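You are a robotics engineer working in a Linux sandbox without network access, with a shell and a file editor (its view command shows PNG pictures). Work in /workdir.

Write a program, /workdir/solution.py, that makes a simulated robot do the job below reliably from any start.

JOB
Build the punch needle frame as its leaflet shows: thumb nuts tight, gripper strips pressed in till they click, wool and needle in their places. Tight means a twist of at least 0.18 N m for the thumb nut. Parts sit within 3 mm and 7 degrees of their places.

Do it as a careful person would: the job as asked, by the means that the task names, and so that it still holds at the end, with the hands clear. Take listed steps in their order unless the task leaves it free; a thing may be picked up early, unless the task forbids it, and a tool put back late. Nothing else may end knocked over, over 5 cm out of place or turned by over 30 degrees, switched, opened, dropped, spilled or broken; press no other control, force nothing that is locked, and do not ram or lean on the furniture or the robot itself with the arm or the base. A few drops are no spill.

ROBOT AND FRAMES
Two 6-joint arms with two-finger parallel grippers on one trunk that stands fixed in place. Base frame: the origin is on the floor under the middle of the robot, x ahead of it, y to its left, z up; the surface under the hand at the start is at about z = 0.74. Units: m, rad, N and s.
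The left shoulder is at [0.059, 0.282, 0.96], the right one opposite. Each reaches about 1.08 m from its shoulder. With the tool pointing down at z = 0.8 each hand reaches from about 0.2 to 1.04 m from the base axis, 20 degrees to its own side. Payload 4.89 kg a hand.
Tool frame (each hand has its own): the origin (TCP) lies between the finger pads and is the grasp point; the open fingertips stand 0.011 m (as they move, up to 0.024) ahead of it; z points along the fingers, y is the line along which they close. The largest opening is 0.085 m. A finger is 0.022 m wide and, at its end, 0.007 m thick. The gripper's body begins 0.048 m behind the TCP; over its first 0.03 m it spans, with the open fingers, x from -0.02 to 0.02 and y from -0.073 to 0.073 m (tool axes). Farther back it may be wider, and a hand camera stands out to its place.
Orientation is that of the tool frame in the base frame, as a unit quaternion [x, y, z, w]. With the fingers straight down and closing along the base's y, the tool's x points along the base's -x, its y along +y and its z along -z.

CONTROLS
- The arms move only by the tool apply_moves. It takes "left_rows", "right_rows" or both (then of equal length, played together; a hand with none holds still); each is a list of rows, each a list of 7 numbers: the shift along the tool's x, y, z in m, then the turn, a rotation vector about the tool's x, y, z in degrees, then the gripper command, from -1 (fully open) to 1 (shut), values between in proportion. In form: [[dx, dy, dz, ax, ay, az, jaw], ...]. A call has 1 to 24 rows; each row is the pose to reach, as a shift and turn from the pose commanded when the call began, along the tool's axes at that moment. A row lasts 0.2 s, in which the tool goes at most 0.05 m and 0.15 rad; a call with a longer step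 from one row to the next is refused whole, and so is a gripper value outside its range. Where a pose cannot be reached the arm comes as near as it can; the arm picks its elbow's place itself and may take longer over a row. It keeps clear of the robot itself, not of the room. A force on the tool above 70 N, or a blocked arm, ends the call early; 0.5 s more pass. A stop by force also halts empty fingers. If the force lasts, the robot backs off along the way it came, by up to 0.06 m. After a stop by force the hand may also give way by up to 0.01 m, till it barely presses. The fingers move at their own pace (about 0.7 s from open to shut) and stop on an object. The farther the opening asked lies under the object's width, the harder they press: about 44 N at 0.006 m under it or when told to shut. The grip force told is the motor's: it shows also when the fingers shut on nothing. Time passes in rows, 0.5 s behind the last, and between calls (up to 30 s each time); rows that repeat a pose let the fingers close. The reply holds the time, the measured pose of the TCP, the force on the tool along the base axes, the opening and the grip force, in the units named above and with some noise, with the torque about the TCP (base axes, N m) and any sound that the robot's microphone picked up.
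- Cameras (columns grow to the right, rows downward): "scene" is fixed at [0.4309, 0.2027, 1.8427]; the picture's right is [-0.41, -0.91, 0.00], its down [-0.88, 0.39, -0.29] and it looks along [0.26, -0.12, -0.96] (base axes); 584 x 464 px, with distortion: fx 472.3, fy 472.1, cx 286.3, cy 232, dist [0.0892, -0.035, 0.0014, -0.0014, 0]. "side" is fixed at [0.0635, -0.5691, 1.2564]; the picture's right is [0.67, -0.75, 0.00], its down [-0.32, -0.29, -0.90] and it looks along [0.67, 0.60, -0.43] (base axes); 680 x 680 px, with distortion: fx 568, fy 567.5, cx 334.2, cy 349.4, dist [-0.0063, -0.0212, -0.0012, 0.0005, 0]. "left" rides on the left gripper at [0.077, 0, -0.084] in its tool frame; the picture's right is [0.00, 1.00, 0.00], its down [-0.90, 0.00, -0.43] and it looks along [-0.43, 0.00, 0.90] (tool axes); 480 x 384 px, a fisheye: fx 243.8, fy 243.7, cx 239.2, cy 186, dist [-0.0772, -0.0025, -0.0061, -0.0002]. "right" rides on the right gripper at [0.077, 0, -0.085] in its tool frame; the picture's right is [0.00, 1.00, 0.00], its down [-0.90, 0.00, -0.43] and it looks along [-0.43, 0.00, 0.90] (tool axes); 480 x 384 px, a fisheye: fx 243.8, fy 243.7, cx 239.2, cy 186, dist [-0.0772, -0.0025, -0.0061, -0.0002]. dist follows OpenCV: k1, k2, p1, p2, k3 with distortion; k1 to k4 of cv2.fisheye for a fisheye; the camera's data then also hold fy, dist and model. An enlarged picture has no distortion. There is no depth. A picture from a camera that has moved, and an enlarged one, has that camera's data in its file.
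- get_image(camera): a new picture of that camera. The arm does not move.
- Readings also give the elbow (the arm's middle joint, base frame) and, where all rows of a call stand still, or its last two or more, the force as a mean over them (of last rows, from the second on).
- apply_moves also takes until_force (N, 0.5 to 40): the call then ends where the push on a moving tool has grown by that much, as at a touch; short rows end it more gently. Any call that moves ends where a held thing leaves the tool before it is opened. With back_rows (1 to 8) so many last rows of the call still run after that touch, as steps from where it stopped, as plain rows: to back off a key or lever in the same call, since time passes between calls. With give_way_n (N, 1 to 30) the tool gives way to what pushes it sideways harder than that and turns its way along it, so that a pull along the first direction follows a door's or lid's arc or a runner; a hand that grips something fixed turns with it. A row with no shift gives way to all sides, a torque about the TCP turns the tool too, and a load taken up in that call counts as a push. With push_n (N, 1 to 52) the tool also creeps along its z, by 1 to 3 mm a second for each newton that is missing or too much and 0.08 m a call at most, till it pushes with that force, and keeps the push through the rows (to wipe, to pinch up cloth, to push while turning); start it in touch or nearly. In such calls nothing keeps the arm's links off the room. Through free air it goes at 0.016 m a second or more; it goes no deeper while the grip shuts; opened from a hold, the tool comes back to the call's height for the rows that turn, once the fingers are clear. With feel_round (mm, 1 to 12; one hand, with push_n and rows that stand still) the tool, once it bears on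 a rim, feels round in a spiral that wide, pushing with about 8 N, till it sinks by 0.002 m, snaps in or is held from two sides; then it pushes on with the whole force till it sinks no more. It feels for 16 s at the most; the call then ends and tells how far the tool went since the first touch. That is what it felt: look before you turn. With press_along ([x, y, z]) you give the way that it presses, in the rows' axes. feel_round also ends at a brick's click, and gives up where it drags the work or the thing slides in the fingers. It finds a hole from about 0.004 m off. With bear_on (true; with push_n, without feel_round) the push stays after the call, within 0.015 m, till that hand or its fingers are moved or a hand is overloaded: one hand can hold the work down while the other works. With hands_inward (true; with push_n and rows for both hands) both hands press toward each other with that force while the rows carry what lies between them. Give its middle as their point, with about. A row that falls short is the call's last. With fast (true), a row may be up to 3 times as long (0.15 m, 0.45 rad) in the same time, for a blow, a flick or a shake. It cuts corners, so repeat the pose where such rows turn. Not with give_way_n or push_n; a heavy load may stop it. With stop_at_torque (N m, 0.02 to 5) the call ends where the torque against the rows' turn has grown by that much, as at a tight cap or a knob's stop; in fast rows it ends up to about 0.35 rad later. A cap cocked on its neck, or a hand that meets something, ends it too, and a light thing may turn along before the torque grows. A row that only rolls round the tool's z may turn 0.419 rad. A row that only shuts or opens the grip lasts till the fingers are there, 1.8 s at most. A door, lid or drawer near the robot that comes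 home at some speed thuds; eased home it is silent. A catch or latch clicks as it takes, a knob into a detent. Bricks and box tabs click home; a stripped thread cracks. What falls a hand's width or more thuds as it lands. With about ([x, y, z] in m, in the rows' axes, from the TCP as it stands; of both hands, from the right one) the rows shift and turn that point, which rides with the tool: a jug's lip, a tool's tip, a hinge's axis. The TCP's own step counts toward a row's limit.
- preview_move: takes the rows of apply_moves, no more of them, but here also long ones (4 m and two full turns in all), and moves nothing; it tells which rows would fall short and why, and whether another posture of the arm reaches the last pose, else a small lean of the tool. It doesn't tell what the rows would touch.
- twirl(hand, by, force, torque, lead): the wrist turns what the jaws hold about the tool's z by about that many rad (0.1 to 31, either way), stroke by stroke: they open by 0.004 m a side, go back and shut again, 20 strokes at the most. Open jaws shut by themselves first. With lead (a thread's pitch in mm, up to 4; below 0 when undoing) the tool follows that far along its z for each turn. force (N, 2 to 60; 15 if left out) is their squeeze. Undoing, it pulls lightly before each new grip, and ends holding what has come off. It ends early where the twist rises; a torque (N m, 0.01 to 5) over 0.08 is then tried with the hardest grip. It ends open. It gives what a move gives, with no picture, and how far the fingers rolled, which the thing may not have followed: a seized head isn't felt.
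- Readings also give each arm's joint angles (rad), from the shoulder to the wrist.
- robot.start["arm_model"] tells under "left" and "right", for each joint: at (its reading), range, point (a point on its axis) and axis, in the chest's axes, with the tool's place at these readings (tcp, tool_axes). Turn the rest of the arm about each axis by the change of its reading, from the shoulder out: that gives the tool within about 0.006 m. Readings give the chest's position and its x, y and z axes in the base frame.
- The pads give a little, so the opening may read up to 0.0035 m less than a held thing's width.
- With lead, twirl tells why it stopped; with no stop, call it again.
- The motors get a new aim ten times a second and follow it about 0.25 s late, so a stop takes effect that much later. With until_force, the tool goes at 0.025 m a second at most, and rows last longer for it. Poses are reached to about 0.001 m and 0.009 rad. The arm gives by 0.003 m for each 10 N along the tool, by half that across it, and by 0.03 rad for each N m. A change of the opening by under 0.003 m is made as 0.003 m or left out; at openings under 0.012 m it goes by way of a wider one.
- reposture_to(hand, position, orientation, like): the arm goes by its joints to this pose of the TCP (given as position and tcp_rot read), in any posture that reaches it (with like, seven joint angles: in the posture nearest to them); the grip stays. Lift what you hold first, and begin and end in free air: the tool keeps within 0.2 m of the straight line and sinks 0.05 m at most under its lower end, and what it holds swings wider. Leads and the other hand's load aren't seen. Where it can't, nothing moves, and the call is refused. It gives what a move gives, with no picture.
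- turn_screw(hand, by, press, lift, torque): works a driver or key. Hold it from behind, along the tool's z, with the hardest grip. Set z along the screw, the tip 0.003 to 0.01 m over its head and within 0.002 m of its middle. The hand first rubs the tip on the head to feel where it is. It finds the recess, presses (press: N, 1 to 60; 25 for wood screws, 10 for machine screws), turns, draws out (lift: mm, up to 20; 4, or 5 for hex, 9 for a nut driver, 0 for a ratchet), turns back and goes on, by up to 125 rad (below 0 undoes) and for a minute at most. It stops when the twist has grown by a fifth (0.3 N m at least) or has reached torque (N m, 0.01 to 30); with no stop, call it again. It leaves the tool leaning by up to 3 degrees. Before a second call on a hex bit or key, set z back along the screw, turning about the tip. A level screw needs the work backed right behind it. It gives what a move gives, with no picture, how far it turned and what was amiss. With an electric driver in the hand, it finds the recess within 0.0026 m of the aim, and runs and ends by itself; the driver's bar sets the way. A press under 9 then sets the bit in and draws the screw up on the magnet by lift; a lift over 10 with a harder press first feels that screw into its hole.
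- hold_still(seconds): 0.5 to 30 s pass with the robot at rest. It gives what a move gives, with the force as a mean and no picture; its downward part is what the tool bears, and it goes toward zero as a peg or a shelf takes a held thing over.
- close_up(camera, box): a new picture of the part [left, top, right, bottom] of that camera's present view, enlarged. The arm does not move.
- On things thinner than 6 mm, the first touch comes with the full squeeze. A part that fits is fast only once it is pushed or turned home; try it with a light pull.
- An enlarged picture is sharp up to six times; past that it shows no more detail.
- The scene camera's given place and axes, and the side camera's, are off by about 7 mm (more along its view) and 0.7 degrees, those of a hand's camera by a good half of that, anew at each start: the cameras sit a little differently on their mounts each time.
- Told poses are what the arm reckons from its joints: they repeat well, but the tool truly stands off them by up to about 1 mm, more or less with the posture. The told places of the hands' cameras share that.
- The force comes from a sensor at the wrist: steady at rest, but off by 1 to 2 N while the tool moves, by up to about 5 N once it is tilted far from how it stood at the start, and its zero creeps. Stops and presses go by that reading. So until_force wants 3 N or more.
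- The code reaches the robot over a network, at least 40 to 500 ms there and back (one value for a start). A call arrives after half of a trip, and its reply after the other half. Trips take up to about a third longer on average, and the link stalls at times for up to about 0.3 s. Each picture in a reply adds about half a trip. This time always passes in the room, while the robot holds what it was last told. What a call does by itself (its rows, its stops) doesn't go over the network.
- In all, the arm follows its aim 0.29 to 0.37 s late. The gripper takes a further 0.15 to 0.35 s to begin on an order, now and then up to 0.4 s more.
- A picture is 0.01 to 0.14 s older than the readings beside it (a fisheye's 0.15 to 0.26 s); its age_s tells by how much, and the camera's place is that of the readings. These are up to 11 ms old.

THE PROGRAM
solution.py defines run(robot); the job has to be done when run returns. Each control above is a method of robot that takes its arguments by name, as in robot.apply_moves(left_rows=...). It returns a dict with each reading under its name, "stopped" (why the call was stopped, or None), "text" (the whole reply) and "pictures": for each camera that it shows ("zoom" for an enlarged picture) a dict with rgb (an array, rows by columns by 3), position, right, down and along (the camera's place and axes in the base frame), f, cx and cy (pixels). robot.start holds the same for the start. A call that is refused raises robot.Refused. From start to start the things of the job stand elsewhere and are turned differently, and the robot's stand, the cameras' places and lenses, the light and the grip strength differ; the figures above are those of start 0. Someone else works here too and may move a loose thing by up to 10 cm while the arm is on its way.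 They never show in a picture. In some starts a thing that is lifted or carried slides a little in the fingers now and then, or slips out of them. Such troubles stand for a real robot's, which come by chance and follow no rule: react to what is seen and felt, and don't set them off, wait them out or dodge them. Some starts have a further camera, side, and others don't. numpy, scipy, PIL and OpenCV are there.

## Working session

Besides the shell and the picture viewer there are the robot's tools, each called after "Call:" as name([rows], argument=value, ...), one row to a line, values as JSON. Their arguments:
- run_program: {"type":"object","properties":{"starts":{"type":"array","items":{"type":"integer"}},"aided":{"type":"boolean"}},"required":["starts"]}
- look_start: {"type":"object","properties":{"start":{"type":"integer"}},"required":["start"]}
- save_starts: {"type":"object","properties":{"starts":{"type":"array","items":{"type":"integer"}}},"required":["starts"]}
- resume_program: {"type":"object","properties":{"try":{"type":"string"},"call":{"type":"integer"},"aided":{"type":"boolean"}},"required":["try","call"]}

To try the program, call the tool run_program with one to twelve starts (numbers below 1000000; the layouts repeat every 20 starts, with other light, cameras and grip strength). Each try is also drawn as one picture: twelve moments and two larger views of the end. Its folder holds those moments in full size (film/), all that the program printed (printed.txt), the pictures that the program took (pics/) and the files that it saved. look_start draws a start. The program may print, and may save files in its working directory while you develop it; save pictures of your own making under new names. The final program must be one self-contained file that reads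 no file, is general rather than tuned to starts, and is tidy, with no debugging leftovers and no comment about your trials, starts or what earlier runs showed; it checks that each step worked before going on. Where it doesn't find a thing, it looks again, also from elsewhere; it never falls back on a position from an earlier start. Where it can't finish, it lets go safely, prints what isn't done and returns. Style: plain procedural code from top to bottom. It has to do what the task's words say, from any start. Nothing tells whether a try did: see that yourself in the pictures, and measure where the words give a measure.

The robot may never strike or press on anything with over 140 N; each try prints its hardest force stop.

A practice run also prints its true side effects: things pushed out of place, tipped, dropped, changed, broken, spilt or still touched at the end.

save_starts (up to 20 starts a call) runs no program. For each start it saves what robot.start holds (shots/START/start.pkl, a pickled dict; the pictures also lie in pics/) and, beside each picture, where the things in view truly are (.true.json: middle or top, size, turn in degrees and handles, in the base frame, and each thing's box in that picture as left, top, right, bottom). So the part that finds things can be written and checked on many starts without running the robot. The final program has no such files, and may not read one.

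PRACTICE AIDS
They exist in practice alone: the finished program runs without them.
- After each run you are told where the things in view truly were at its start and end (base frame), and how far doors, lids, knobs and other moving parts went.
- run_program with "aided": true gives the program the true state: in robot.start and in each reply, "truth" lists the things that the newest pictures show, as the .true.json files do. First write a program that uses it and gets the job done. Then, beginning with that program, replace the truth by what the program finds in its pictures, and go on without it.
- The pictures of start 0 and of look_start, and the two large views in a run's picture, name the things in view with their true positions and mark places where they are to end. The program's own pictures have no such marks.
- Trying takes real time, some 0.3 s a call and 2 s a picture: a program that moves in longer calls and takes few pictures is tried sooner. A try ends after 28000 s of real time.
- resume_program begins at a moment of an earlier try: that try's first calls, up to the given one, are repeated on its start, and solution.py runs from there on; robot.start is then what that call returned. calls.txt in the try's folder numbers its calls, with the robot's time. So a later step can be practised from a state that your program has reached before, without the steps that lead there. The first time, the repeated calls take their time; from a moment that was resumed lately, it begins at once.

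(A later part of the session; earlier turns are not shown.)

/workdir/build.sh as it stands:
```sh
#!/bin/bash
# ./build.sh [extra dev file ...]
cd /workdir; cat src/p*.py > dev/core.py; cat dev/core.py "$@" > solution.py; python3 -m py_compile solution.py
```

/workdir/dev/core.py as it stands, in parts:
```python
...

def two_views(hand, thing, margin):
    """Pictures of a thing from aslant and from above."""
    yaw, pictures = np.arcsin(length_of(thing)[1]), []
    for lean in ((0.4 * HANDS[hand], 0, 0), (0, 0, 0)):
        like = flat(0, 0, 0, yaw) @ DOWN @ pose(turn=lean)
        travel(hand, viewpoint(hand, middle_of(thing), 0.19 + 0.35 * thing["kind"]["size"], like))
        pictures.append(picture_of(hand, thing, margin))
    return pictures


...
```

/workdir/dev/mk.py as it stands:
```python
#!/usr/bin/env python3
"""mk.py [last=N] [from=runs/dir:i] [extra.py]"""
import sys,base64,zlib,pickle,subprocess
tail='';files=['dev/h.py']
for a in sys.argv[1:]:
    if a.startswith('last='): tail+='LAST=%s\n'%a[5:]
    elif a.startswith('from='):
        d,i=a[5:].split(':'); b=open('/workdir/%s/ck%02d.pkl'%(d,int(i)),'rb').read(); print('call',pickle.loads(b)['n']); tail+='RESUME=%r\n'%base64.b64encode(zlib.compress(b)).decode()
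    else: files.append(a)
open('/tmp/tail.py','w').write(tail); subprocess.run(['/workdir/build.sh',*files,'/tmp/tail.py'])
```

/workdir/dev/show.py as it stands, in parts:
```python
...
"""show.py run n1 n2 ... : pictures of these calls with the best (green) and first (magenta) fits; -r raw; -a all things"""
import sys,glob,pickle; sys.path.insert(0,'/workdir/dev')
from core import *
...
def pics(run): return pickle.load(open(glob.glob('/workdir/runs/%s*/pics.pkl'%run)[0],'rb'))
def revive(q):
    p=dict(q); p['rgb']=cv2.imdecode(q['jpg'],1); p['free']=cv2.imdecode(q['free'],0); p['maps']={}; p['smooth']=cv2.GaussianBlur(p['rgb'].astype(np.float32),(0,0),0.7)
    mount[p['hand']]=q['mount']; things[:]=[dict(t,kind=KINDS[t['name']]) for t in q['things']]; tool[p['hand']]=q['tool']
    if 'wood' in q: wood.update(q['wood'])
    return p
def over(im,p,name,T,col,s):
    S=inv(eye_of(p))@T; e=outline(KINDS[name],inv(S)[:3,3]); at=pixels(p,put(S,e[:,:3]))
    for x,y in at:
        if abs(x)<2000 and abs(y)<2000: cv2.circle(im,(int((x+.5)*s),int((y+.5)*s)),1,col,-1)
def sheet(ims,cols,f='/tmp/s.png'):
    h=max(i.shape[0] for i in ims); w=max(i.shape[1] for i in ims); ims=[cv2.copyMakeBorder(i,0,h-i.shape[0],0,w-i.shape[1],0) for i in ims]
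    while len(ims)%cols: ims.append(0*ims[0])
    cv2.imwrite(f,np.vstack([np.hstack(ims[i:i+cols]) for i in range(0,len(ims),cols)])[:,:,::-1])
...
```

Call:
run_program(starts=[81,82,83,87,91,92,94,95,96,97,98,99])

```text
start 81: the program ran to its end; ended at 1696 s after 840 calls; force stops 0; side effects: none; picture: runs/025_start81/film.png
truly, at the start (base frame, m): frame base middle [0.757, 0.162, 0.763], turned -91.0 degrees; frame leg middle [0.595, -0.271, 0.813], turned -83.0 degrees; frame leg middle [0.667, -0.262, 0.813], turned -83.0 degrees; frame leg middle [0.738, -0.253, 0.813], turned -83.0 degrees; frame leg middle [0.81, -0.245, 0.813], turned -83.0 degrees; long rail middle [0.721, 0.601, 0.756], turned -10.0 degrees; long rail middle [0.711, 0.544, 0.756], turned -10.0 degrees; short rail middle [0.701, 0.487, 0.756], turned -10.0 degrees; short rail middle [0.691, 0.43, 0.756], turned -10.0 degrees; wool spindle middle [0.79, -0.146, 0.791], turned -83.0 degrees; rug wool cake middle [0.543, 0.056, 0.767], turned -98.0 degrees; rug needle middle [0.795, -0.191, 0.809], turned -83.0 degrees; thumb nut middle [0.565, 0.325, 0.754], turned 10.0 degrees; thumb nut middle [0.564, 0.262, 0.754], turned -10.0 degrees; thumb nut middle [0.587, 0.21, 0.754], turned 118.0 degrees; thumb nut middle [0.555, 0.136, 0.754], turned -98.0 degrees
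truly, at the end (base frame, m): frame base middle [0.757, 0.162, 0.763], turned -91.0 degrees; frame leg middle [0.671, 0.079, 0.809], turned -89.0 degrees; frame leg middle [0.673, 0.31, 0.809], turned 1.0 degrees; frame leg middle [0.841, 0.078, 0.809], turned -89.0 degrees; frame leg middle [0.844, 0.308, 0.809], turned -1.0 degrees; long rail middle [0.671, 0.195, 0.849], turned -91.0 degrees; long rail middle [0.843, 0.194, 0.849], turned -91.0 degrees; short rail middle [0.758, 0.309, 0.849], turned -1.0 degrees; short rail middle [0.756, 0.079, 0.849], turned 0.0 degrees; wool spindle middle [0.815, 0.026, 0.787], turned -124.0 degrees; rug wool cake middle [0.816, 0.025, 0.785], turned 36.0 degrees; rug needle middle [0.695, 0.027, 0.809], turned -31.0 degrees; thumb nut middle [0.673, 0.31, 0.873], turned 13.0 degrees; thumb nut middle [0.671, 0.079, 0.873], turned -39.0 degrees; thumb nut middle [0.844, 0.308, 0.873], turned 115.0 degrees; thumb nut middle [0.841, 0.078, 0.873], turned -67.0 degrees
[163] Setback: the leg has slipped out.
[280] Setback: the short rail has slipped out.
[368] Setback: the nut has slipped out.
[513] Setback: the long strip has slipped out.
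[647] Setback: the short strip has slipped out.
[728] Setback: the wool has slipped out.
[758] Setback: the wool cannot be put there as it is held.
[839] DONE 19 2264s

start 82: the program ran to its end; ended at 2238 s after 1026 calls; force stops 0; side effects: none; picture: runs/025_start82/film.png
truly, at the start (base frame, m): frame base middle [0.749, 0.208, 0.763], turned -93.0 degrees; frame leg middle [0.574, -0.195, 0.813], turned -90.0 degrees; frame leg middle [0.646, -0.195, 0.813], turned -90.0 degrees; frame leg middle [0.718, -0.195, 0.813], turned -90.0 degrees; frame leg middle [0.79, -0.195, 0.813], turned -90.0 degrees; long rail middle [0.708, 0.662, 0.756], turned -12.0 degrees; long rail middle [0.696, 0.605, 0.756], turned -12.0 degrees; short rail middle [0.684, 0.548, 0.756], turned -12.0 degrees; short rail middle [0.697, 0.484, 0.756], turned -15.0 degrees; wool spindle middle [0.782, -0.095, 0.791], turned -90.0 degrees; rug wool cake middle [0.551, 0.092, 0.767], turned -87.0 degrees; rug needle middle [0.782, -0.14, 0.809], turned -90.0 degrees; thumb nut middle [0.548, 0.345, 0.754], turned 141.0 degrees; thumb nut middle [0.539, 0.288, 0.754], turned -87.0 degrees; thumb nut middle [0.534, 0.245, 0.754], turned -166.0 degrees; thumb nut middle [0.546, 0.172, 0.754], turned -87.0 degrees
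truly, at the end (base frame, m): frame base middle [0.749, 0.207, 0.763], turned -94.0 degrees; frame leg middle [0.659, 0.129, 0.809], turned 178.0 degrees; frame leg middle [0.674, 0.359, 0.809], turned 176.0 degrees; frame leg middle [0.828, 0.118, 0.809], turned -92.0 degrees; frame leg middle [0.843, 0.348, 0.809], turned -4.0 degrees; long rail middle [0.665, 0.245, 0.849], turned 86.0 degrees; long rail middle [0.836, 0.233, 0.849], turned 86.0 degrees; short rail middle [0.759, 0.354, 0.849], turned -4.0 degrees; short rail middle [0.743, 0.124, 0.849], turned -4.0 degrees; wool spindle middle [0.8, 0.068, 0.787], turned -37.0 degrees; rug wool cake middle [0.551, 0.092, 0.767], turned -87.0 degrees; rug needle middle [0.782, -0.14, 0.809], turned -90.0 degrees; thumb nut middle [0.781, 0.351, 0.866], turned 129.0 degrees; thumb nut middle [0.844, 0.348, 0.873], turned -150.0 degrees; thumb nut middle [0.674, 0.359, 0.873], turned -170.0 degrees; thumb nut middle [0.828, 0.118, 0.873], turned -87.0 degrees
[44] Setback: the spindle has slipped out.
[137] Setback: the leg has slipped out.
[196] Setback: the leg has slipped out.
[254] Setback: the leg has slipped out.
[436] Setback: the nut has slipped out.
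[490] Setback: there is no way to take the nut.
[528] Setback: there is no way to take the nut.
[597] Setback: there is no way to take the nut.
[612] Setback: there is no way to take the nut.
[796] Setback: no nut was found.
[929] Setback: no nut was found.
[973] Setback: there is no way to take the nut.
[987] Setback: there is no way to take the nut.
[1001] Setback: there is no way to take the nut.
[1015] Setback: there is no way to take the nut.
[1025] LEFT ['nut']
[1025] DONE 12 2560s

start 83: the program ran to its end; ended at 2021 s after 988 calls; force stops 0; side effects: none; picture: runs/025_start83/film.png
truly, at the start (base frame, m): frame base middle [0.664, 0.203, 0.763], turned -90.0 degrees; frame leg middle [0.495, -0.211, 0.813], turned -87.0 degrees; frame leg middle [0.567, -0.208, 0.813], turned -87.0 degrees; frame leg middle [0.638, -0.205, 0.813], turned -87.0 degrees; frame leg middle [0.71, -0.202, 0.813], turned -87.0 degrees; long rail middle [0.623, 0.611, 0.756], turned 1.0 degrees; long rail middle [0.624, 0.553, 0.756], turned 1.0 degrees; short rail middle [0.625, 0.495, 0.756], turned 1.0 degrees; short rail middle [0.657, 0.441, 0.756], turned 0.0 degrees; wool spindle middle [0.698, -0.102, 0.791], turned -87.0 degrees; rug wool cake middle [0.466, 0.085, 0.767], turned -92.0 degrees; rug needle middle [0.7, -0.147, 0.809], turned -87.0 degrees; thumb nut middle [0.472, 0.34, 0.754], turned -92.0 degrees; thumb nut middle [0.471, 0.282, 0.754], turned -92.0 degrees; thumb nut middle [0.489, 0.234, 0.754], turned -135.0 degrees; thumb nut middle [0.484, 0.155, 0.754], turned 98.0 degrees
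truly, at the end (base frame, m): frame base middle [0.664, 0.202, 0.763], turned -90.0 degrees; frame leg middle [0.578, 0.119, 0.809], turned -89.0 degrees; frame leg middle [0.58, 0.349, 0.809], turned -91.0 degrees; frame leg middle [0.748, 0.118, 0.809], turned 0.0 degrees; frame leg middle [0.75, 0.348, 0.809], turned -90.0 degrees; long rail middle [0.579, 0.235, 0.849], turned -91.0 degrees; long rail middle [0.749, 0.234, 0.849], turned -90.0 degrees; short rail middle [0.664, 0.118, 0.849], turned 0.0 degrees; short rail middle [0.664, 0.232, 0.859], turned 0.0 degrees; wool spindle middle [0.723, 0.066, 0.787], turned -59.0 degrees; rug wool cake middle [0.466, 0.085, 0.767], turned -92.0 degrees; rug needle middle [0.7, -0.147, 0.809], turned -87.0 degrees; thumb nut middle [0.472, 0.34, 0.754], turned -92.0 degrees; thumb nut middle [0.471, 0.282, 0.754], turned -92.0 degrees; thumb nut middle [0.489, 0.234, 0.754], turned -135.0 degrees; thumb nut middle [0.484, 0.155, 0.754], turned 98.0 degrees
[80] Setback: the leg has slipped out.
[136] Setback: the leg has slipped out.
[254] Setback: the long rail has slipped out.
[308] Setback: the long rail has slipped out.
[362] Setback: the short rail has slipped out.
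[509] Setback: no short rail was found.
[595] Setback: no short rail was found.
[685] Setback: no short rail was found.
[771] Setback: no short rail was found.
[849] Setback: no short rail was found.
[935] Setback: no short rail was found.
[963] Setback: there is no way to take the short rail.
[977] Setback: there is no way to take the short rail.
[987] LEFT ['short rail']
[987] DONE 8 2308s

start 87: the program ran to its end; ended at 4764 s after 2126 calls; force stops 0; side effects: none; picture: runs/025_start87/film.png
truly, at the start (base frame, m): frame base middle [0.629, 0.114, 0.763], turned -91.0 degrees; frame leg middle [0.501, -0.291, 0.813], turned -91.0 degrees; frame leg middle [0.573, -0.292, 0.813], turned -91.0 degrees; frame leg middle [0.645, -0.293, 0.813], turned -91.0 degrees; frame leg middle [0.717, -0.294, 0.813], turned -91.0 degrees; long rail middle [0.592, 0.565, 0.756], turned 5.0 degrees; long rail middle [0.597, 0.507, 0.756], turned 5.0 degrees; short rail middle [0.602, 0.449, 0.756], turned 5.0 degrees; short rail middle [0.608, 0.392, 0.756], turned 5.0 degrees; wool spindle middle [0.71, -0.193, 0.791], turned -91.0 degrees; rug wool cake middle [0.46, -0.01, 0.767], turned -90.0 degrees; rug needle middle [0.71, -0.238, 0.809], turned -91.0 degrees; thumb nut middle [0.473, 0.235, 0.754], turned 166.0 degrees; thumb nut middle [0.47, 0.179, 0.754], turned 17.0 degrees; thumb nut middle [0.46, 0.129, 0.754], turned -90.0 degrees; thumb nut middle [0.461, 0.054, 0.754], turned -145.0 degrees
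truly, at the end (base frame, m): frame base middle [0.629, 0.114, 0.763], turned -91.0 degrees; frame leg middle [0.543, 0.032, 0.809], turned 0.0 degrees; frame leg middle [0.546, 0.263, 0.809], turned 89.0 degrees; frame leg middle [0.713, 0.031, 0.809], turned -90.0 degrees; frame leg middle [0.716, 0.261, 0.809], turned 179.0 degrees; long rail middle [0.715, 0.146, 0.849], turned -91.0 degrees; long rail middle [0.545, 0.147, 0.849], turned 89.0 degrees; short rail middle [0.63, 0.262, 0.849], turned 180.0 degrees; short rail middle [0.628, 0.031, 0.849], turned -1.0 degrees; wool spindle middle [0.688, -0.021, 0.787], turned 134.0 degrees; rug wool cake middle [0.46, -0.01, 0.767], turned -90.0 degrees; rug needle middle [0.713, -0.263, 0.809], turned -90.0 degrees; thumb nut middle [0.716, 0.261, 0.873], turned 165.0 degrees; thumb nut middle [0.546, 0.263, 0.873], turned 44.0 degrees; thumb nut middle [0.713, 0.031, 0.873], turned -91.0 degrees; thumb nut middle [0.461, 0.008, 0.796], turned -141.0 degrees
[48] Setback: the spindle has slipped out.
[106] Setback: the leg has slipped out.
[160] Setback: the leg has slipped out.
[215] Setback: the leg has slipped out.
[272] Setback: the leg has slipped out.
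[301] Setback: the leg has slipped out.
[399] Setback: the leg has slipped out.
[457] Setback: the long rail has slipped out.
[565] Setback: the long rail does not go in.
[606] Setback: the long rail has slipped out.
[632] Setback: the long rail has slipped out.
[749] Setback: the short rail has slipped out.
[852] Setback: the nut has slipped out.
[938] Setback: the fingers missed the nut.
[1121] Setback: no nut was found.
[1261] Setback: no nut was found.
[1319] Setback: the nut has slipped out.
[1505] Setback: no nut was found.
[1651] Setback: no nut was found.
[1807] Setback: no nut was found.
[1958] Setback: no nut was found.
[2114] Setback: no nut was found.
[2125] LEFT ['nut']
[2125] DONE 12 5354s

start 91: the program ran to its end; ended at 1435 s after 655 calls; force stops 0; side effects: none; picture: runs/025_start91/film.png
truly, at the start (base frame, m): frame base middle [0.689, 0.204, 0.763], turned -89.0 degrees; frame leg middle [0.512, -0.218, 0.813], turned -86.0 degrees; frame leg middle [0.584, -0.213, 0.813], turned -86.0 degrees; frame leg middle [0.656, -0.208, 0.813], turned -86.0 degrees; frame leg middle [0.728, -0.203, 0.813], turned -86.0 degrees; long rail middle [0.631, 0.665, 0.756], turned 14.0 degrees; long rail middle [0.645, 0.609, 0.756], turned 14.0 degrees; short rail middle [0.66, 0.553, 0.756], turned 14.0 degrees; short rail middle [0.674, 0.497, 0.756], turned 14.0 degrees; wool spindle middle [0.713, -0.104, 0.791], turned -86.0 degrees; rug wool cake middle [0.51, 0.09, 0.767], turned -90.0 degrees; rug needle middle [0.716, -0.149, 0.809], turned -86.0 degrees; thumb nut middle [0.51, 0.345, 0.754], turned -90.0 degrees; thumb nut middle [0.453, 0.321, 0.748], turned -106.0 degrees; thumb nut middle [0.51, 0.229,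 0.754], turned -90.0 degrees; thumb nut middle [0.51, 0.171, 0.754], turned -90.0 degrees
truly, at the end (base frame, m): frame base middle [0.69, 0.204, 0.763], turned -88.0 degrees; frame leg middle [0.607, 0.118, 0.809], turned 2.0 degrees; frame leg middle [0.601, 0.348, 0.809], turned 2.0 degrees; frame leg middle [0.777, 0.123, 0.809], turned -177.0 degrees; frame leg middle [0.771, 0.353, 0.809], turned 1.0 degrees; long rail middle [0.603, 0.234, 0.849], turned -88.0 degrees; long rail middle [0.774, 0.238, 0.849], turned -88.0 degrees; short rail middle [0.693, 0.12, 0.849], turned 2.0 degrees; short rail middle [0.68, 0.328, 0.87], turned 8.0 degrees; wool spindle middle [0.754, 0.07, 0.787], turned 163.0 degrees; rug wool cake middle [0.51, 0.09, 0.767], turned -90.0 degrees; rug needle middle [0.716, -0.148, 0.809], turned -86.0 degrees; thumb nut middle [0.51, 0.345, 0.754], turned -90.0 degrees; thumb nut middle [0.453, 0.321, 0.748], turned -106.0 degrees; thumb nut middle [0.51, 0.229, 0.754], turned -90.0 degrees; thumb nut middle [0.51, 0.171, 0.754], turned -90.0 degrees
[47] Setback: the spindle has slipped out.
[140] Setback: the leg has slipped out.
[232] Setback: the leg has slipped out.
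[321] Setback: the long rail has slipped out.
[377] Setback: the short rail has slipped out.
[531] Setback: there is no way to take the short rail.
[547] Setback: there is no way to take the short rail.
[563] Setback: there is no way to take the short rail.
[579] Setback: there is no way to take the short rail.
[595] Setback: there is no way to take the short rail.
[611] Setback: there is no way to take the short rail.
[627] Setback: there is no way to take the short rail.
[643] Setback: there is no way to take the short rail.
[654] LEFT ['short rail']
[654] DONE 8 1584s

start 92: the program ran to its end; ended at 2612 s after 1245 calls; force stops 0; side effects: none; picture: runs/025_start92/film.png
truly, at the start (base frame, m): frame base middle [0.801, 0.206, 0.763], turned -88.0 degrees; frame leg middle [0.607, -0.198, 0.813], turned -91.0 degrees; frame leg middle [0.679, -0.199, 0.813], turned -91.0 degrees; frame leg middle [0.751, -0.2, 0.813], turned -91.0 degrees; frame leg middle [0.823, -0.201, 0.813], turned -91.0 degrees; long rail middle [0.725, 0.618, 0.756], turned 2.0 degrees; long rail middle [0.728, 0.56, 0.756], turned 2.0 degrees; short rail middle [0.73, 0.502, 0.756], turned 2.0 degrees; short rail middle [0.733, 0.445, 0.756], turned 2.0 degrees; wool spindle middle [0.817, -0.101, 0.791], turned -91.0 degrees; rug wool cake middle [0.61, 0.09, 0.767], turned -90.0 degrees; rug needle middle [0.816, -0.146, 0.809], turned -91.0 degrees; thumb nut middle [0.61, 0.345, 0.754], turned -90.0 degrees; thumb nut middle [0.624, 0.302, 0.754], turned -8.0 degrees; thumb nut middle [0.593, 0.186, 0.754], turned -156.0 degrees; thumb nut middle [0.553, 0.326, 0.748], turned -129.0 degrees
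truly, at the end (base frame, m): frame base middle [0.801, 0.206, 0.763], turned -88.0 degrees; frame leg middle [0.72, 0.12, 0.809], turned -178.0 degrees; frame leg middle [0.711, 0.35, 0.809], turned -88.0 degrees; frame leg middle [0.89, 0.126, 0.809], turned -88.0 degrees; frame leg middle [0.881, 0.356, 0.809], turned 2.0 degrees; long rail middle [0.715, 0.235, 0.849], turned -88.0 degrees; long rail middle [0.886, 0.241, 0.849], turned -88.0 degrees; short rail middle [0.804, 0.122, 0.849], turned 2.0 degrees; short rail middle [0.786, 0.226, 0.865], turned 1.0 degrees; wool spindle middle [0.866, 0.073, 0.787], turned -73.0 degrees; rug wool cake middle [0.61, 0.09, 0.767], turned -90.0 degrees; rug needle middle [0.816, -0.146, 0.809], turned -91.0 degrees; thumb nut middle [0.61, 0.345, 0.754], turned -90.0 degrees; thumb nut middle [0.624, 0.302, 0.754], turned -8.0 degrees; thumb nut middle [0.593, 0.186, 0.754], turned -156.0 degrees; thumb nut middle [0.553, 0.326, 0.748], turned -129.0 degrees
[48] Setback: the spindle has slipped out.
[204] Setback: the leg has slipped out.
[284] Setback: the long rail has slipped out.
[334] Setback: the fingers met something on their way to the long rail.
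[360] Setback: the long rail has slipped out.
[413] Setback: the short rail has slipped out.
[573] Setback: no short rail was found.
[668] Setback: no short rail was found.
[758] Setback: no short rail was found.
[853] Setback: no short rail was found.
[947] Setback: no short rail was found.
[1041] Setback: no short rail was found.
[1140] Setback: no short rail was found.
[1234] Setback: no short rail was found.
[1244] LEFT ['short rail']
[1244] DONE 8 2878s

start 94: the program ran to its end; ended at 3869 s after 1793 calls; force stops 0; side effects: none; picture: runs/025_start94/film.png
truly, at the start (base frame, m): frame base middle [0.856, 0.161, 0.763], turned -91.0 degrees; frame leg middle [0.674, -0.284, 0.813], turned -80.0 degrees; frame leg middle [0.745, -0.272, 0.813], turned -80.0 degrees; frame leg middle [0.816, -0.259, 0.813], turned -80.0 degrees; frame leg middle [0.886, -0.247, 0.813], turned -80.0 degrees; long rail middle [0.746, 0.59, 0.756], turned 1.0 degrees; long rail middle [0.747, 0.532, 0.756], turned 1.0 degrees; short rail middle [0.748, 0.474, 0.756], turned 1.0 degrees; short rail middle [0.749, 0.416, 0.756], turned 1.0 degrees; wool spindle middle [0.862, -0.15, 0.791], turned -80.0 degrees; rug wool cake middle [0.665, 0.038, 0.767], turned -92.0 degrees; rug needle middle [0.869, -0.194, 0.809], turned -80.0 degrees; thumb nut middle [0.618, 0.295, 0.748], turned 72.0 degrees; thumb nut middle [0.673, 0.235, 0.754], turned -92.0 degrees; thumb nut middle [0.671, 0.177, 0.754], turned -92.0 degrees; thumb nut middle [0.669, 0.119, 0.754], turned -92.0 degrees
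truly, at the end (base frame, m): frame base middle [0.856, 0.161, 0.763], turned -91.0 degrees; frame leg middle [0.77, 0.079, 0.809], turned 0.0 degrees; frame leg middle [0.773, 0.309, 0.809], turned 91.0 degrees; frame leg middle [0.94, 0.077, 0.809], turned -91.0 degrees; frame leg middle [0.943, 0.307, 0.809], turned 1.0 degrees; long rail middle [0.771, 0.193, 0.849], turned -90.0 degrees; long rail middle [0.942, 0.191, 0.849], turned -91.0 degrees; short rail middle [0.856, 0.077, 0.849], turned -1.0 degrees; short rail middle [0.858, 0.309, 0.849], turned -1.0 degrees; wool spindle middle [0.914, 0.025, 0.787], turned 3.0 degrees; rug wool cake middle [0.913, 0.024, 0.785], turned -64.0 degrees; rug needle middle [0.661, 0.111, 0.756], turned 178.0 degrees; thumb nut middle [0.773, 0.309, 0.873], turned -5.0 degrees; thumb nut middle [0.943, 0.307, 0.873], turned -88.0 degrees; thumb nut middle [0.77, 0.079, 0.873], turned -92.0 degrees; thumb nut middle [0.94, 0.077, 0.873], turned -95.0 degrees
[160] Setback: the leg has slipped out.
[220] Setback: the leg has slipped out.
[288] Setback: the long rail has slipped out.
[344] Setback: the long rail has slipped out.
[463] Setback: the short rail does not go in.
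[585] Setback: the nut has slipped out.
[606] Setback: the fingers met something on their way to the nut.
[687] Setback: the nut has slipped out.
[762] Setback: the long strip has slipped out.
[858] Setback: the long strip has slipped out.
[885] Setback: the long strip has slipped out.
[1014] Setback: the short strip has slipped out.
[1065] Setback: the short strip cannot be put there as it is held.
[1134] Setback: the needle has slipped out.
[1185] Setback: the needle does not sit in its place.
[1226] Setback: the needle has slipped out.
[1555] Setback: no needle was found.
[1675] Setback: no needle was found.
[1780] Setback: the needle has slipped out.
[1792] LEFT ['needle']
[1792] DONE 18 5165s

start 95: the program ran to its end; ended at 901 s after 435 calls; force stops 0; side effects: none; picture: runs/025_start95/film.png
truly, at the start (base frame, m): frame base middle [0.644, 0.106, 0.763], turned -90.0 degrees; frame leg middle [0.47, -0.303, 0.813], turned -90.0 degrees; frame leg middle [0.542, -0.302, 0.813], turned -90.0 degrees; frame leg middle [0.614, -0.302, 0.813], turned -90.0 degrees; frame leg middle [0.686, -0.302, 0.813], turned -90.0 degrees; long rail middle [0.592, 0.545, 0.756], turned 5.0 degrees; long rail middle [0.597, 0.487, 0.756], turned 5.0 degrees; short rail middle [0.602, 0.429, 0.756], turned 5.0 degrees; short rail middle [0.607, 0.371, 0.756], turned 5.0 degrees; wool spindle middle [0.678, -0.202, 0.791], turned -90.0 degrees; rug wool cake middle [0.433, -0.009, 0.767], turned -92.0 degrees; rug needle middle [0.678, -0.247, 0.809], turned -90.0 degrees; thumb nut middle [0.44, 0.246, 0.754], turned -92.0 degrees; thumb nut middle [0.439, 0.188, 0.754], turned -92.0 degrees; thumb nut middle [0.437, 0.13, 0.754], turned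 -92.0 degrees; thumb nut middle [0.437, 0.05, 0.754], turned -23.0 degrees
truly, at the end (base frame, m): frame base middle [0.644, 0.106, 0.763], turned -90.0 degrees; frame leg middle [0.559, 0.022, 0.809], turned -90.0 degrees; frame leg middle [0.558, 0.253, 0.809], turned 0.0 degrees; frame leg middle [0.729, 0.022, 0.809], turned 179.0 degrees; frame leg middle [0.728, 0.252, 0.809], turned 0.0 degrees; long rail middle [0.592, 0.545, 0.756], turned 5.0 degrees; long rail middle [0.597, 0.487, 0.756], turned 5.0 degrees; short rail middle [0.602, 0.429, 0.756], turned 5.0 degrees; short rail middle [0.607, 0.371, 0.756], turned 5.0 degrees; wool spindle middle [0.421, 0.558, 0.757], turned -82.0 degrees; rug wool cake middle [0.433, -0.009, 0.767], turned -92.0 degrees; rug needle middle [0.678, -0.247, 0.809], turned -90.0 degrees; thumb nut middle [0.44, 0.246, 0.754], turned -92.0 degrees; thumb nut middle [0.439, 0.188, 0.754], turned -92.0 degrees; thumb nut middle [0.437, 0.13, 0.754], turned -92.0 degrees; thumb nut middle [0.437, 0.05, 0.754], turned -23.0 degrees
[54] Setback: the spindle does not show in the hand.
[87] Setback: the spindle has slipped out.
[164] Setback: there is no way to take the spindle.
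[219] Setback: the leg has slipped out.
[246] Setback: the leg has slipped out.
[354] Setback: there is no way to take the spindle.
[371] Setback: there is no way to take the spindle.
[388] Setback: there is no way to take the spindle.
[405] Setback: there is no way to take the spindle.
[422] Setback: there is no way to take the spindle.
[434] LEFT ['spindle']
[434] DONE 4 1138s

start 96: the program ran to its end; ended at 2828 s after 1285 calls; force stops 0; side effects: none; picture: runs/025_start96/film.png
truly, at the start (base frame, m): frame base middle [0.682, 0.21, 0.763], turned -90.0 degrees; frame leg middle [0.524, -0.195, 0.813], turned -90.0 degrees; frame leg middle [0.596, -0.195, 0.813], turned -90.0 degrees; frame leg middle [0.668, -0.195, 0.813], turned -90.0 degrees; frame leg middle [0.74, -0.195, 0.813], turned -90.0 degrees; long rail middle [0.615, 0.651, 0.756], turned -6.0 degrees; long rail middle [0.61, 0.593, 0.756], turned -6.0 degrees; short rail middle [0.604, 0.535, 0.756], turned -6.0 degrees; short rail middle [0.598, 0.478, 0.756], turned -6.0 degrees; wool spindle middle [0.732, -0.095, 0.791], turned -90.0 degrees; rug wool cake middle [0.487, 0.087, 0.767], turned -91.0 degrees; rug needle middle [0.732, -0.14, 0.809], turned -90.0 degrees; thumb nut middle [0.491, 0.342, 0.754], turned -91.0 degrees; thumb nut middle [0.49, 0.284, 0.754], turned -91.0 degrees; thumb nut middle [0.489, 0.226, 0.754], turned -91.0 degrees; thumb nut middle [0.49, 0.18, 0.754], turned 144.0 degrees
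truly, at the end (base frame, m): frame base middle [0.681, 0.21, 0.763], turned -90.0 degrees; frame leg middle [0.596, 0.127, 0.809], turned -89.0 degrees; frame leg middle [0.597, 0.357, 0.809], turned -90.0 degrees; frame leg middle [0.766, 0.127, 0.809], turned -89.0 degrees; frame leg middle [0.767, 0.357, 0.809], turned 1.0 degrees; long rail middle [0.596, 0.243, 0.849], turned -90.0 degrees; long rail middle [0.766, 0.242, 0.849], turned -90.0 degrees; short rail middle [0.682, 0.357, 0.849], turned 0.0 degrees; short rail middle [0.681, 0.127, 0.849], turned 0.0 degrees; wool spindle middle [0.741, 0.075, 0.787], turned -161.0 degrees; rug wool cake middle [0.739, 0.076, 0.785], turned -165.0 degrees; rug needle middle [0.621, 0.076, 0.809], turned -97.0 degrees; thumb nut middle [0.767, 0.357, 0.873], turned -89.0 degrees; thumb nut middle [0.597, 0.357, 0.873], turned -92.0 degrees; thumb nut middle [0.596, 0.127, 0.873], turned 64.0 degrees; thumb nut middle [0.766, 0.127, 0.873], turned -155.0 degrees
[224] Setback: the long rail has slipped out.
[251] Setback: the long rail has slipped out.
[337] Setback: the short rail has slipped out.
[502] Setback: the nut has slipped out.
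[595] Setback: the long strip has slipped out.
[686] Setback: the short strip has slipped out.
[714] Setback: the short strip has slipped out.
[838] Setback: the wool has slipped out.
[874] Setback: the wool does not show in the hand.
[919] Setback: the wool does not show in the hand.
[953] Setback: the needle has slipped out.
[1008] Setback: the long strip has slipped out.
[1050] Setback: the wool does not show in the hand.
[1146] Setback: the wool does not show in the hand.
[1198] Setback: the wool does not show in the hand.
[1236] Setback: the wool has slipped out.
[1284] DONE 19 3851s

start 97: the program ran to its end; ended at 3741 s after 1849 calls; force stops 0; side effects: frame leg3 was dropped, not set down; frame rail2 was dropped, not set down; frame rail0 was dropped, not set down; picture: runs/025_start97/film.png
truly, at the start (base frame, m): frame base middle [0.638, 0.158, 0.763], turned -89.0 degrees; frame leg middle [0.465, -0.249, 0.813], turned -89.0 degrees; frame leg middle [0.537, -0.248, 0.813], turned -89.0 degrees; frame leg middle [0.609, -0.246, 0.813], turned -89.0 degrees; frame leg middle [0.681, -0.245, 0.813], turned -89.0 degrees; long rail middle [0.59, 0.611, 0.756], turned -12.0 degrees; long rail middle [0.578, 0.555, 0.756], turned -12.0 degrees; short rail middle [0.486, 0.507, 0.756], turned 167.0 degrees; short rail middle [0.553, 0.442, 0.756], turned -12.0 degrees; wool spindle middle [0.671, -0.145, 0.791], turned -89.0 degrees; rug wool cake middle [0.455, 0.032, 0.767], turned -88.0 degrees; rug needle middle [0.672, -0.19, 0.809], turned -89.0 degrees; thumb nut middle [0.446, 0.287, 0.754], turned -88.0 degrees; thumb nut middle [0.448, 0.229, 0.754], turned -88.0 degrees; thumb nut middle [0.45, 0.171, 0.754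], turned -88.0 degrees; thumb nut middle [0.452, 0.113, 0.754], turned -88.0 degrees
truly, at the end (base frame, m): frame base middle [0.638, 0.158, 0.763], turned -89.0 degrees; frame leg middle [0.72, 0.307, 0.809], turned 1.0 degrees; frame leg middle [0.55, 0.303, 0.809], turned 1.0 degrees; frame leg middle [0.555, 0.073, 0.809], turned -87.0 degrees; frame leg middle [0.725, 0.077, 0.809], turned -87.0 degrees; long rail middle [0.552, 0.189, 0.849], turned 91.0 degrees; long rail middle [0.723, 0.193, 0.849], turned -89.0 degrees; short rail middle [0.635, 0.306, 0.849], turned -179.0 degrees; short rail middle [0.639, 0.075, 0.849], turned -179.0 degrees; wool spindle middle [0.701, 0.024, 0.787], turned 10.0 degrees; rug wool cake middle [0.443, 0.031, 0.767], turned -75.0 degrees; rug needle middle [0.581, 0.022, 0.809], turned -123.0 degrees; thumb nut middle [0.72, 0.307, 0.873], turned -74.0 degrees; thumb nut middle [0.55, 0.303, 0.873], turned -13.0 degrees; thumb nut middle [0.555, 0.073, 0.873], turned -114.0 degrees; thumb nut middle [0.725, 0.077, 0.873], turned -79.0 degrees
[47] Setback: the spindle has slipped out.
[95] Setback: the spindle does not show in the hand.
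[160] Setback: the leg has slipped out.
[200] Setback: the leg has slipped out.
[220] Setback: the right hand did not get through: it fell short.
[250] Setback: the leg has slipped out.
[405] Setback: the long rail has slipped out.
[458] Setback: the long rail has slipped out.
[495] Setback: the hands met too early.
[545] Setback: the hands met too early.
[607] Setback: the short rail has slipped out.
[682] Setback: the short rail has slipped out.
[707] Setback: the short rail has slipped out.
[734] Setback: the short rail has slipped out.
[758] Setback: the short rail has slipped out.
[817] Setback: the nut has slipped out.
[911] Setback: the nut does not go in.
[970] Setback: the nut has slipped out.
[1024] Setback: the nut has slipped out.
[1134] Setback: the nut does not go in.
[1225] Setback: the long strip has slipped out.
[1442] Setback: the wool does not show in the hand.
[1488] Setback: the wool does not show in the hand.
[1534] Setback: the wool does not show in the hand.
[1570] Setback: the needle has slipped out.
[1635] Setback: the wool does not show in the hand.
[1682] Setback: the wool does not show in the hand.
[1729] Setback: the wool does not show in the hand.
[1778] Setback: the wool does not show in the hand.
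[1825] Setback: the wool does not show in the hand.
[1848] LEFT ['wool']
[1848] DONE 18 5595s

start 98: the program ran to its end; ended at 2563 s after 1096 calls; force stops 0; side effects: none; picture: runs/025_start98/film.png
truly, at the start (base frame, m): frame base middle [0.749, 0.114, 0.763], turned -90.0 degrees; frame leg middle [0.595, -0.296, 0.813], turned -89.0 degrees; frame leg middle [0.667, -0.295, 0.813], turned -89.0 degrees; frame leg middle [0.739, -0.294, 0.813], turned -89.0 degrees; frame leg middle [0.811, -0.292, 0.813], turned -89.0 degrees; long rail middle [0.712, 0.536, 0.756], turned -9.0 degrees; long rail middle [0.703, 0.478, 0.756], turned -9.0 degrees; short rail middle [0.694, 0.421, 0.756], turned -9.0 degrees; short rail middle [0.685, 0.364, 0.756], turned -9.0 degrees; wool spindle middle [0.801, -0.192, 0.791], turned -89.0 degrees; rug wool cake middle [0.553, -0.004, 0.767], turned -91.0 degrees; rug needle middle [0.802, -0.237, 0.809], turned -89.0 degrees; thumb nut middle [0.558, 0.265, 0.754], turned 11.0 degrees; thumb nut middle [0.558, 0.193, 0.754], turned -91.0 degrees; thumb nut middle [0.547, 0.15, 0.754], turned 81.0 degrees; thumb nut middle [0.555, 0.077, 0.754], turned -91.0 degrees
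truly, at the end (base frame, m): frame base middle [0.749, 0.114, 0.763], turned -90.0 degrees; frame leg middle [0.664, 0.031, 0.809], turned -91.0 degrees; frame leg middle [0.664, 0.261, 0.809], turned -90.0 degrees; frame leg middle [0.834, 0.031, 0.809], turned -89.0 degrees; frame leg middle [0.835, 0.26, 0.809], turned 89.0 degrees; long rail middle [0.664, 0.146, 0.849], turned -90.0 degrees; long rail middle [0.835, 0.146, 0.849], turned -90.0 degrees; short rail middle [0.749, 0.261, 0.849], turned 0.0 degrees; short rail middle [0.749, 0.031, 0.849], turned 0.0 degrees; wool spindle middle [0.808, -0.022, 0.787], turned -120.0 degrees; rug wool cake middle [0.553, -0.004, 0.767], turned -91.0 degrees; rug needle middle [0.802, -0.237, 0.809], turned -89.0 degrees; thumb nut middle [0.835, 0.26, 0.873], turned 105.0 degrees; thumb nut middle [0.664, 0.261, 0.873], turned -121.0 degrees; thumb nut middle [0.652, 0.043, 0.867], turned 80.0 degrees; thumb nut middle [0.834, 0.031, 0.873], turned -90.0 degrees
[70] Setback: the leg has slipped out.
[138] Setback: the leg has slipped out.
[246] Setback: the long rail has slipped out.
[331] Setback: the short rail has slipped out.
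[478] Setback: the nut has slipped out.
[504] Setback: the nut has slipped out.
[623] Setback: the nut has slipped out.
[799] Setback: no nut was found.
[933] Setback: no nut was found.
[1017] Setback: there is no way to take the nut.
[1034] Setback: there is no way to take the nut.
[1050] Setback: there is no way to take the nut.
[1067] Setback: there is no way to take the nut.
[1084] Setback: there is no way to take the nut.
[1095] LEFT ['nut']
[1095] DONE 12 3050s

start 99: the program ran to its end; ended at 1150 s after 499 calls; force stops 0; side effects: none; picture: runs/025_start99/film.png
truly, at the start (base frame, m): frame base middle [0.804, 0.163, 0.763], turned -89.0 degrees; frame leg middle [0.635, -0.238, 0.813], turned -93.0 degrees; frame leg middle [0.707, -0.242, 0.813], turned -93.0 degrees; frame leg middle [0.779, -0.245, 0.813], turned -93.0 degrees; frame leg middle [0.851, -0.249, 0.813], turned -93.0 degrees; long rail middle [0.779, 0.597, 0.756], turned -2.0 degrees; long rail middle [0.777, 0.539, 0.756], turned -2.0 degrees; short rail middle [0.775, 0.481, 0.756], turned -2.0 degrees; short rail middle [0.774, 0.423, 0.756], turned -2.0 degrees; wool spindle middle [0.848, -0.149, 0.791], turned -93.0 degrees; rug wool cake middle [0.59, 0.046, 0.767], turned 41.0 degrees; rug needle middle [0.845, -0.193, 0.809], turned -93.0 degrees; thumb nut middle [0.56, 0.246, 0.748], turned -25.0 degrees; thumb nut middle [0.616, 0.246, 0.754], turned -95.0 degrees; thumb nut middle [0.62, 0.202, 0.754], turned 96.0 degrees; thumb nut middle [0.601, 0.305, 0.754], turned 70.0 degrees
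truly, at the end (base frame, m): frame base middle [0.804, 0.163, 0.763], turned -89.0 degrees; frame leg middle [0.647, -0.078, 0.764], turned -92.0 degrees; frame leg middle [0.717, 0.309, 0.809], turned -90.0 degrees; frame leg middle [0.889, 0.081, 0.809], turned -89.0 degrees; frame leg middle [0.947, 0.222, 0.753], turned -90.0 degrees; long rail middle [0.779, 0.597, 0.756], turned -2.0 degrees; long rail middle [0.777, 0.539, 0.756], turned -2.0 degrees; short rail middle [0.775, 0.481, 0.756], turned -2.0 degrees; short rail middle [0.774, 0.423, 0.756], turned -2.0 degrees; wool spindle middle [0.865, 0.028, 0.787], turned -29.0 degrees; rug wool cake middle [0.59, 0.046, 0.767], turned 41.0 degrees; rug needle middle [0.845, -0.193, 0.809], turned -93.0 degrees; thumb nut middle [0.56, 0.246, 0.748], turned -25.0 degrees; thumb nut middle [0.616, 0.246, 0.754], turned -95.0 degrees; thumb nut middle [0.62, 0.202, 0.754], turned 96.0 degrees; thumb nut middle [0.601, 0.305, 0.754], turned 70.0 degrees
[70] Setback: the leg has slipped out.
[157] Setback: the leg has slipped out.
[174] Setback: there is no way to take the leg.
[188] Setback: there is no way to take the leg.
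[245] Setback: the leg has slipped out.
[303] Setback: the leg has slipped out.
[321] Setback: there is no way to take the leg.
[337] Setback: there is no way to take the leg.
[352] Setback: there is no way to take the leg.
[367] Setback: there is no way to take the leg.
[382] Setback: there is no way to take the leg.
[397] Setback: there is no way to take the leg.
[412] Setback: there is no way to take the leg.
[427] Setback: there is no way to take the leg.
[442] Setback: there is no way to take the leg.
[457] Setback: there is no way to take the leg.
[472] Setback: there is no way to take the leg.
[487] Setback: there is no way to take the leg.
[498] LEFT ['leg', 'leg']
[498] DONE 3 1205s
```

```bash
cd /workdir
for s in 82 83 87 91 92 95 98 99; do echo "== $s"; grep -E "INJECT" runs/025_start$s/log.txt | tail -2 | tr '\n' ' '; echo; done; grep -c INJECT runs/025*/log.txt | tr '\n' ' '; echo; grep -E "INJECT|!|thud" runs/025_start97/log.txt | sed -E 's/\. apply_moves.*(heard.*)/\1/' | cut -c1-90 | head -50 | tr '\n' ';'
```

```text
== 82
[253]   INJECT leg travel 13 [435]   INJECT nut travel 16 
== 83
[307]   INJECT long rail travel 17 [361]   INJECT short rail travel 16 
== 87
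[851]   INJECT nut travel 9 [1318]   INJECT nut travel 1 
== 91
[320]   INJECT long rail travel 6 [376]   INJECT short rail travel 15 
== 92
[359]   INJECT long rail travel 13 [412]   INJECT short rail travel 16 
== 95
[86]   INJECT spindle travel 3 [245]   INJECT leg travel 6 
== 98
[503]   INJECT nut travel 3 [622]   INJECT nut travel 10 
== 99
[244]   INJECT leg travel 4 [302]   INJECT leg travel 6 
runs/025_start81/log.txt:6 runs/025_start82/log.txt:5 runs/025_start83/log.txt:5 runs/025_start87/log.txt:10 runs/025_start91/log.txt:5 runs/025_start92/log.txt:5 runs/025_start94/log.txt:13 runs/025_start95/log.txt:2 runs/025_start96/log.txt:11 runs/025_start97/log.txt:14 runs/025_start98/log.txt:7 runs/025_start99/log.txt:4 
[46]   INJECT spindle travel 1;[47]     ! the spindle has slipped out;[95]     ! the spindle does not show in the hand;[107]     ! the spindle cannot be put there as it is held;[107]     ! the spindle cannot be put there as it is held;[107]     ! the spindle cannot be put there as it is held;[107]     ! the spindle cannot be put there as it is held;[107]     ! the spindle cannot be put there as it is held;[107]     ! the spindle cannot be put there as it is held;[107]     ! the spindle cannot be put there as it is held;[107]     ! the spindle cannot be put there as it is held;[107]     ! the spindle cannot be put there as it is held;[159]   INJECT leg travel 10;[160]      heard: thud;[160]     ! the leg has slipped out;[200]     ! the leg has slipped out;[220]     ! the right hand did not get through: it fell short;[249]   INJECT leg travel 11;[250]     ! the leg has slipped out;[404]   INJECT long rail lift;[405]     ! the long rail has slipped out;[457]   INJECT long rail travel 15;[458]      heard: thud;[458]     ! the long rail has slipped out;[494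]     ! the hands met too early;[544]     ! the hands met too early;[557]     ! the long rail cannot be put there as it is held;[557]     ! the long rail cannot be put there as it is held;[557]     ! the long rail cannot be put there as it is held;[606]   INJECT short rail travel 17;[607]     ! the short rail has slipped out;[681]   INJECT short rail travel 3;[682]      heard: thud;[682]     ! the short rail has slipped out;[706]   INJECT short rail travel 8;[707]      heard: thud;[707]     ! the short rail has slipped out;[734]     ! the short rail has slipped out;[757]   INJECT short rail travel 13;[758]      heard: thud;[758]     ! the short rail has slipped out;[816]   INJECT nut lift;[817]     ! the nut has slipped out;[911]     ! the nut does not go in;[969]   INJECT nut lift;[970]     ! the nut has slipped out;[1023]   INJECT nut travel 6;[1024]     ! the nut has slipped out;[1134]     ! the nut does not go in;[1146]     ! the nut cannot be put there as it is held;
```

```bash
cd /workdir && cat > dev/last.py <<'E'
"""last.py run:n ... : the last top view (two_views) or look at or before call n, with all known things drawn"""
import sys; sys.path.insert(0,'/workdir/dev')
from show import *
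ims=[]
for a in sys.argv[1:]:
    r,n=a.split(':'); P=[q for q in pics(r) if q['n']<=int(n) and ('two_views' in q['by'] or n.endswith('0000'))]
    q=P[-1]; p=revive(q); im=p['rgb'].copy()
    if q['fits']:
        F=[f for f in q['fits'] if f[0]!='base']
        if F: f=F[-1]; over(im,p,f[0],f[1],(0,255,0),1); cv2.putText(im,'%s %.2f z%.0f'%(f[0],f[2],f[1][2,3]*1e3),(4,36),0,0.5,(255,255,0),1)
    cv2.putText(im,'%s %d'%(r[-2:],q['n']),(4,16),0,0.5,(255,255,0),1); ims.append(im)
sheet(ims,3)
E
python3 dev/last.py 025_start82:1015 025_start83:977 025_start91:643 025_start95:422 025_start98:1084 025_start99:188 025_start99:472 025_start99:487 025_start82:490
```

```text
(no output)
```

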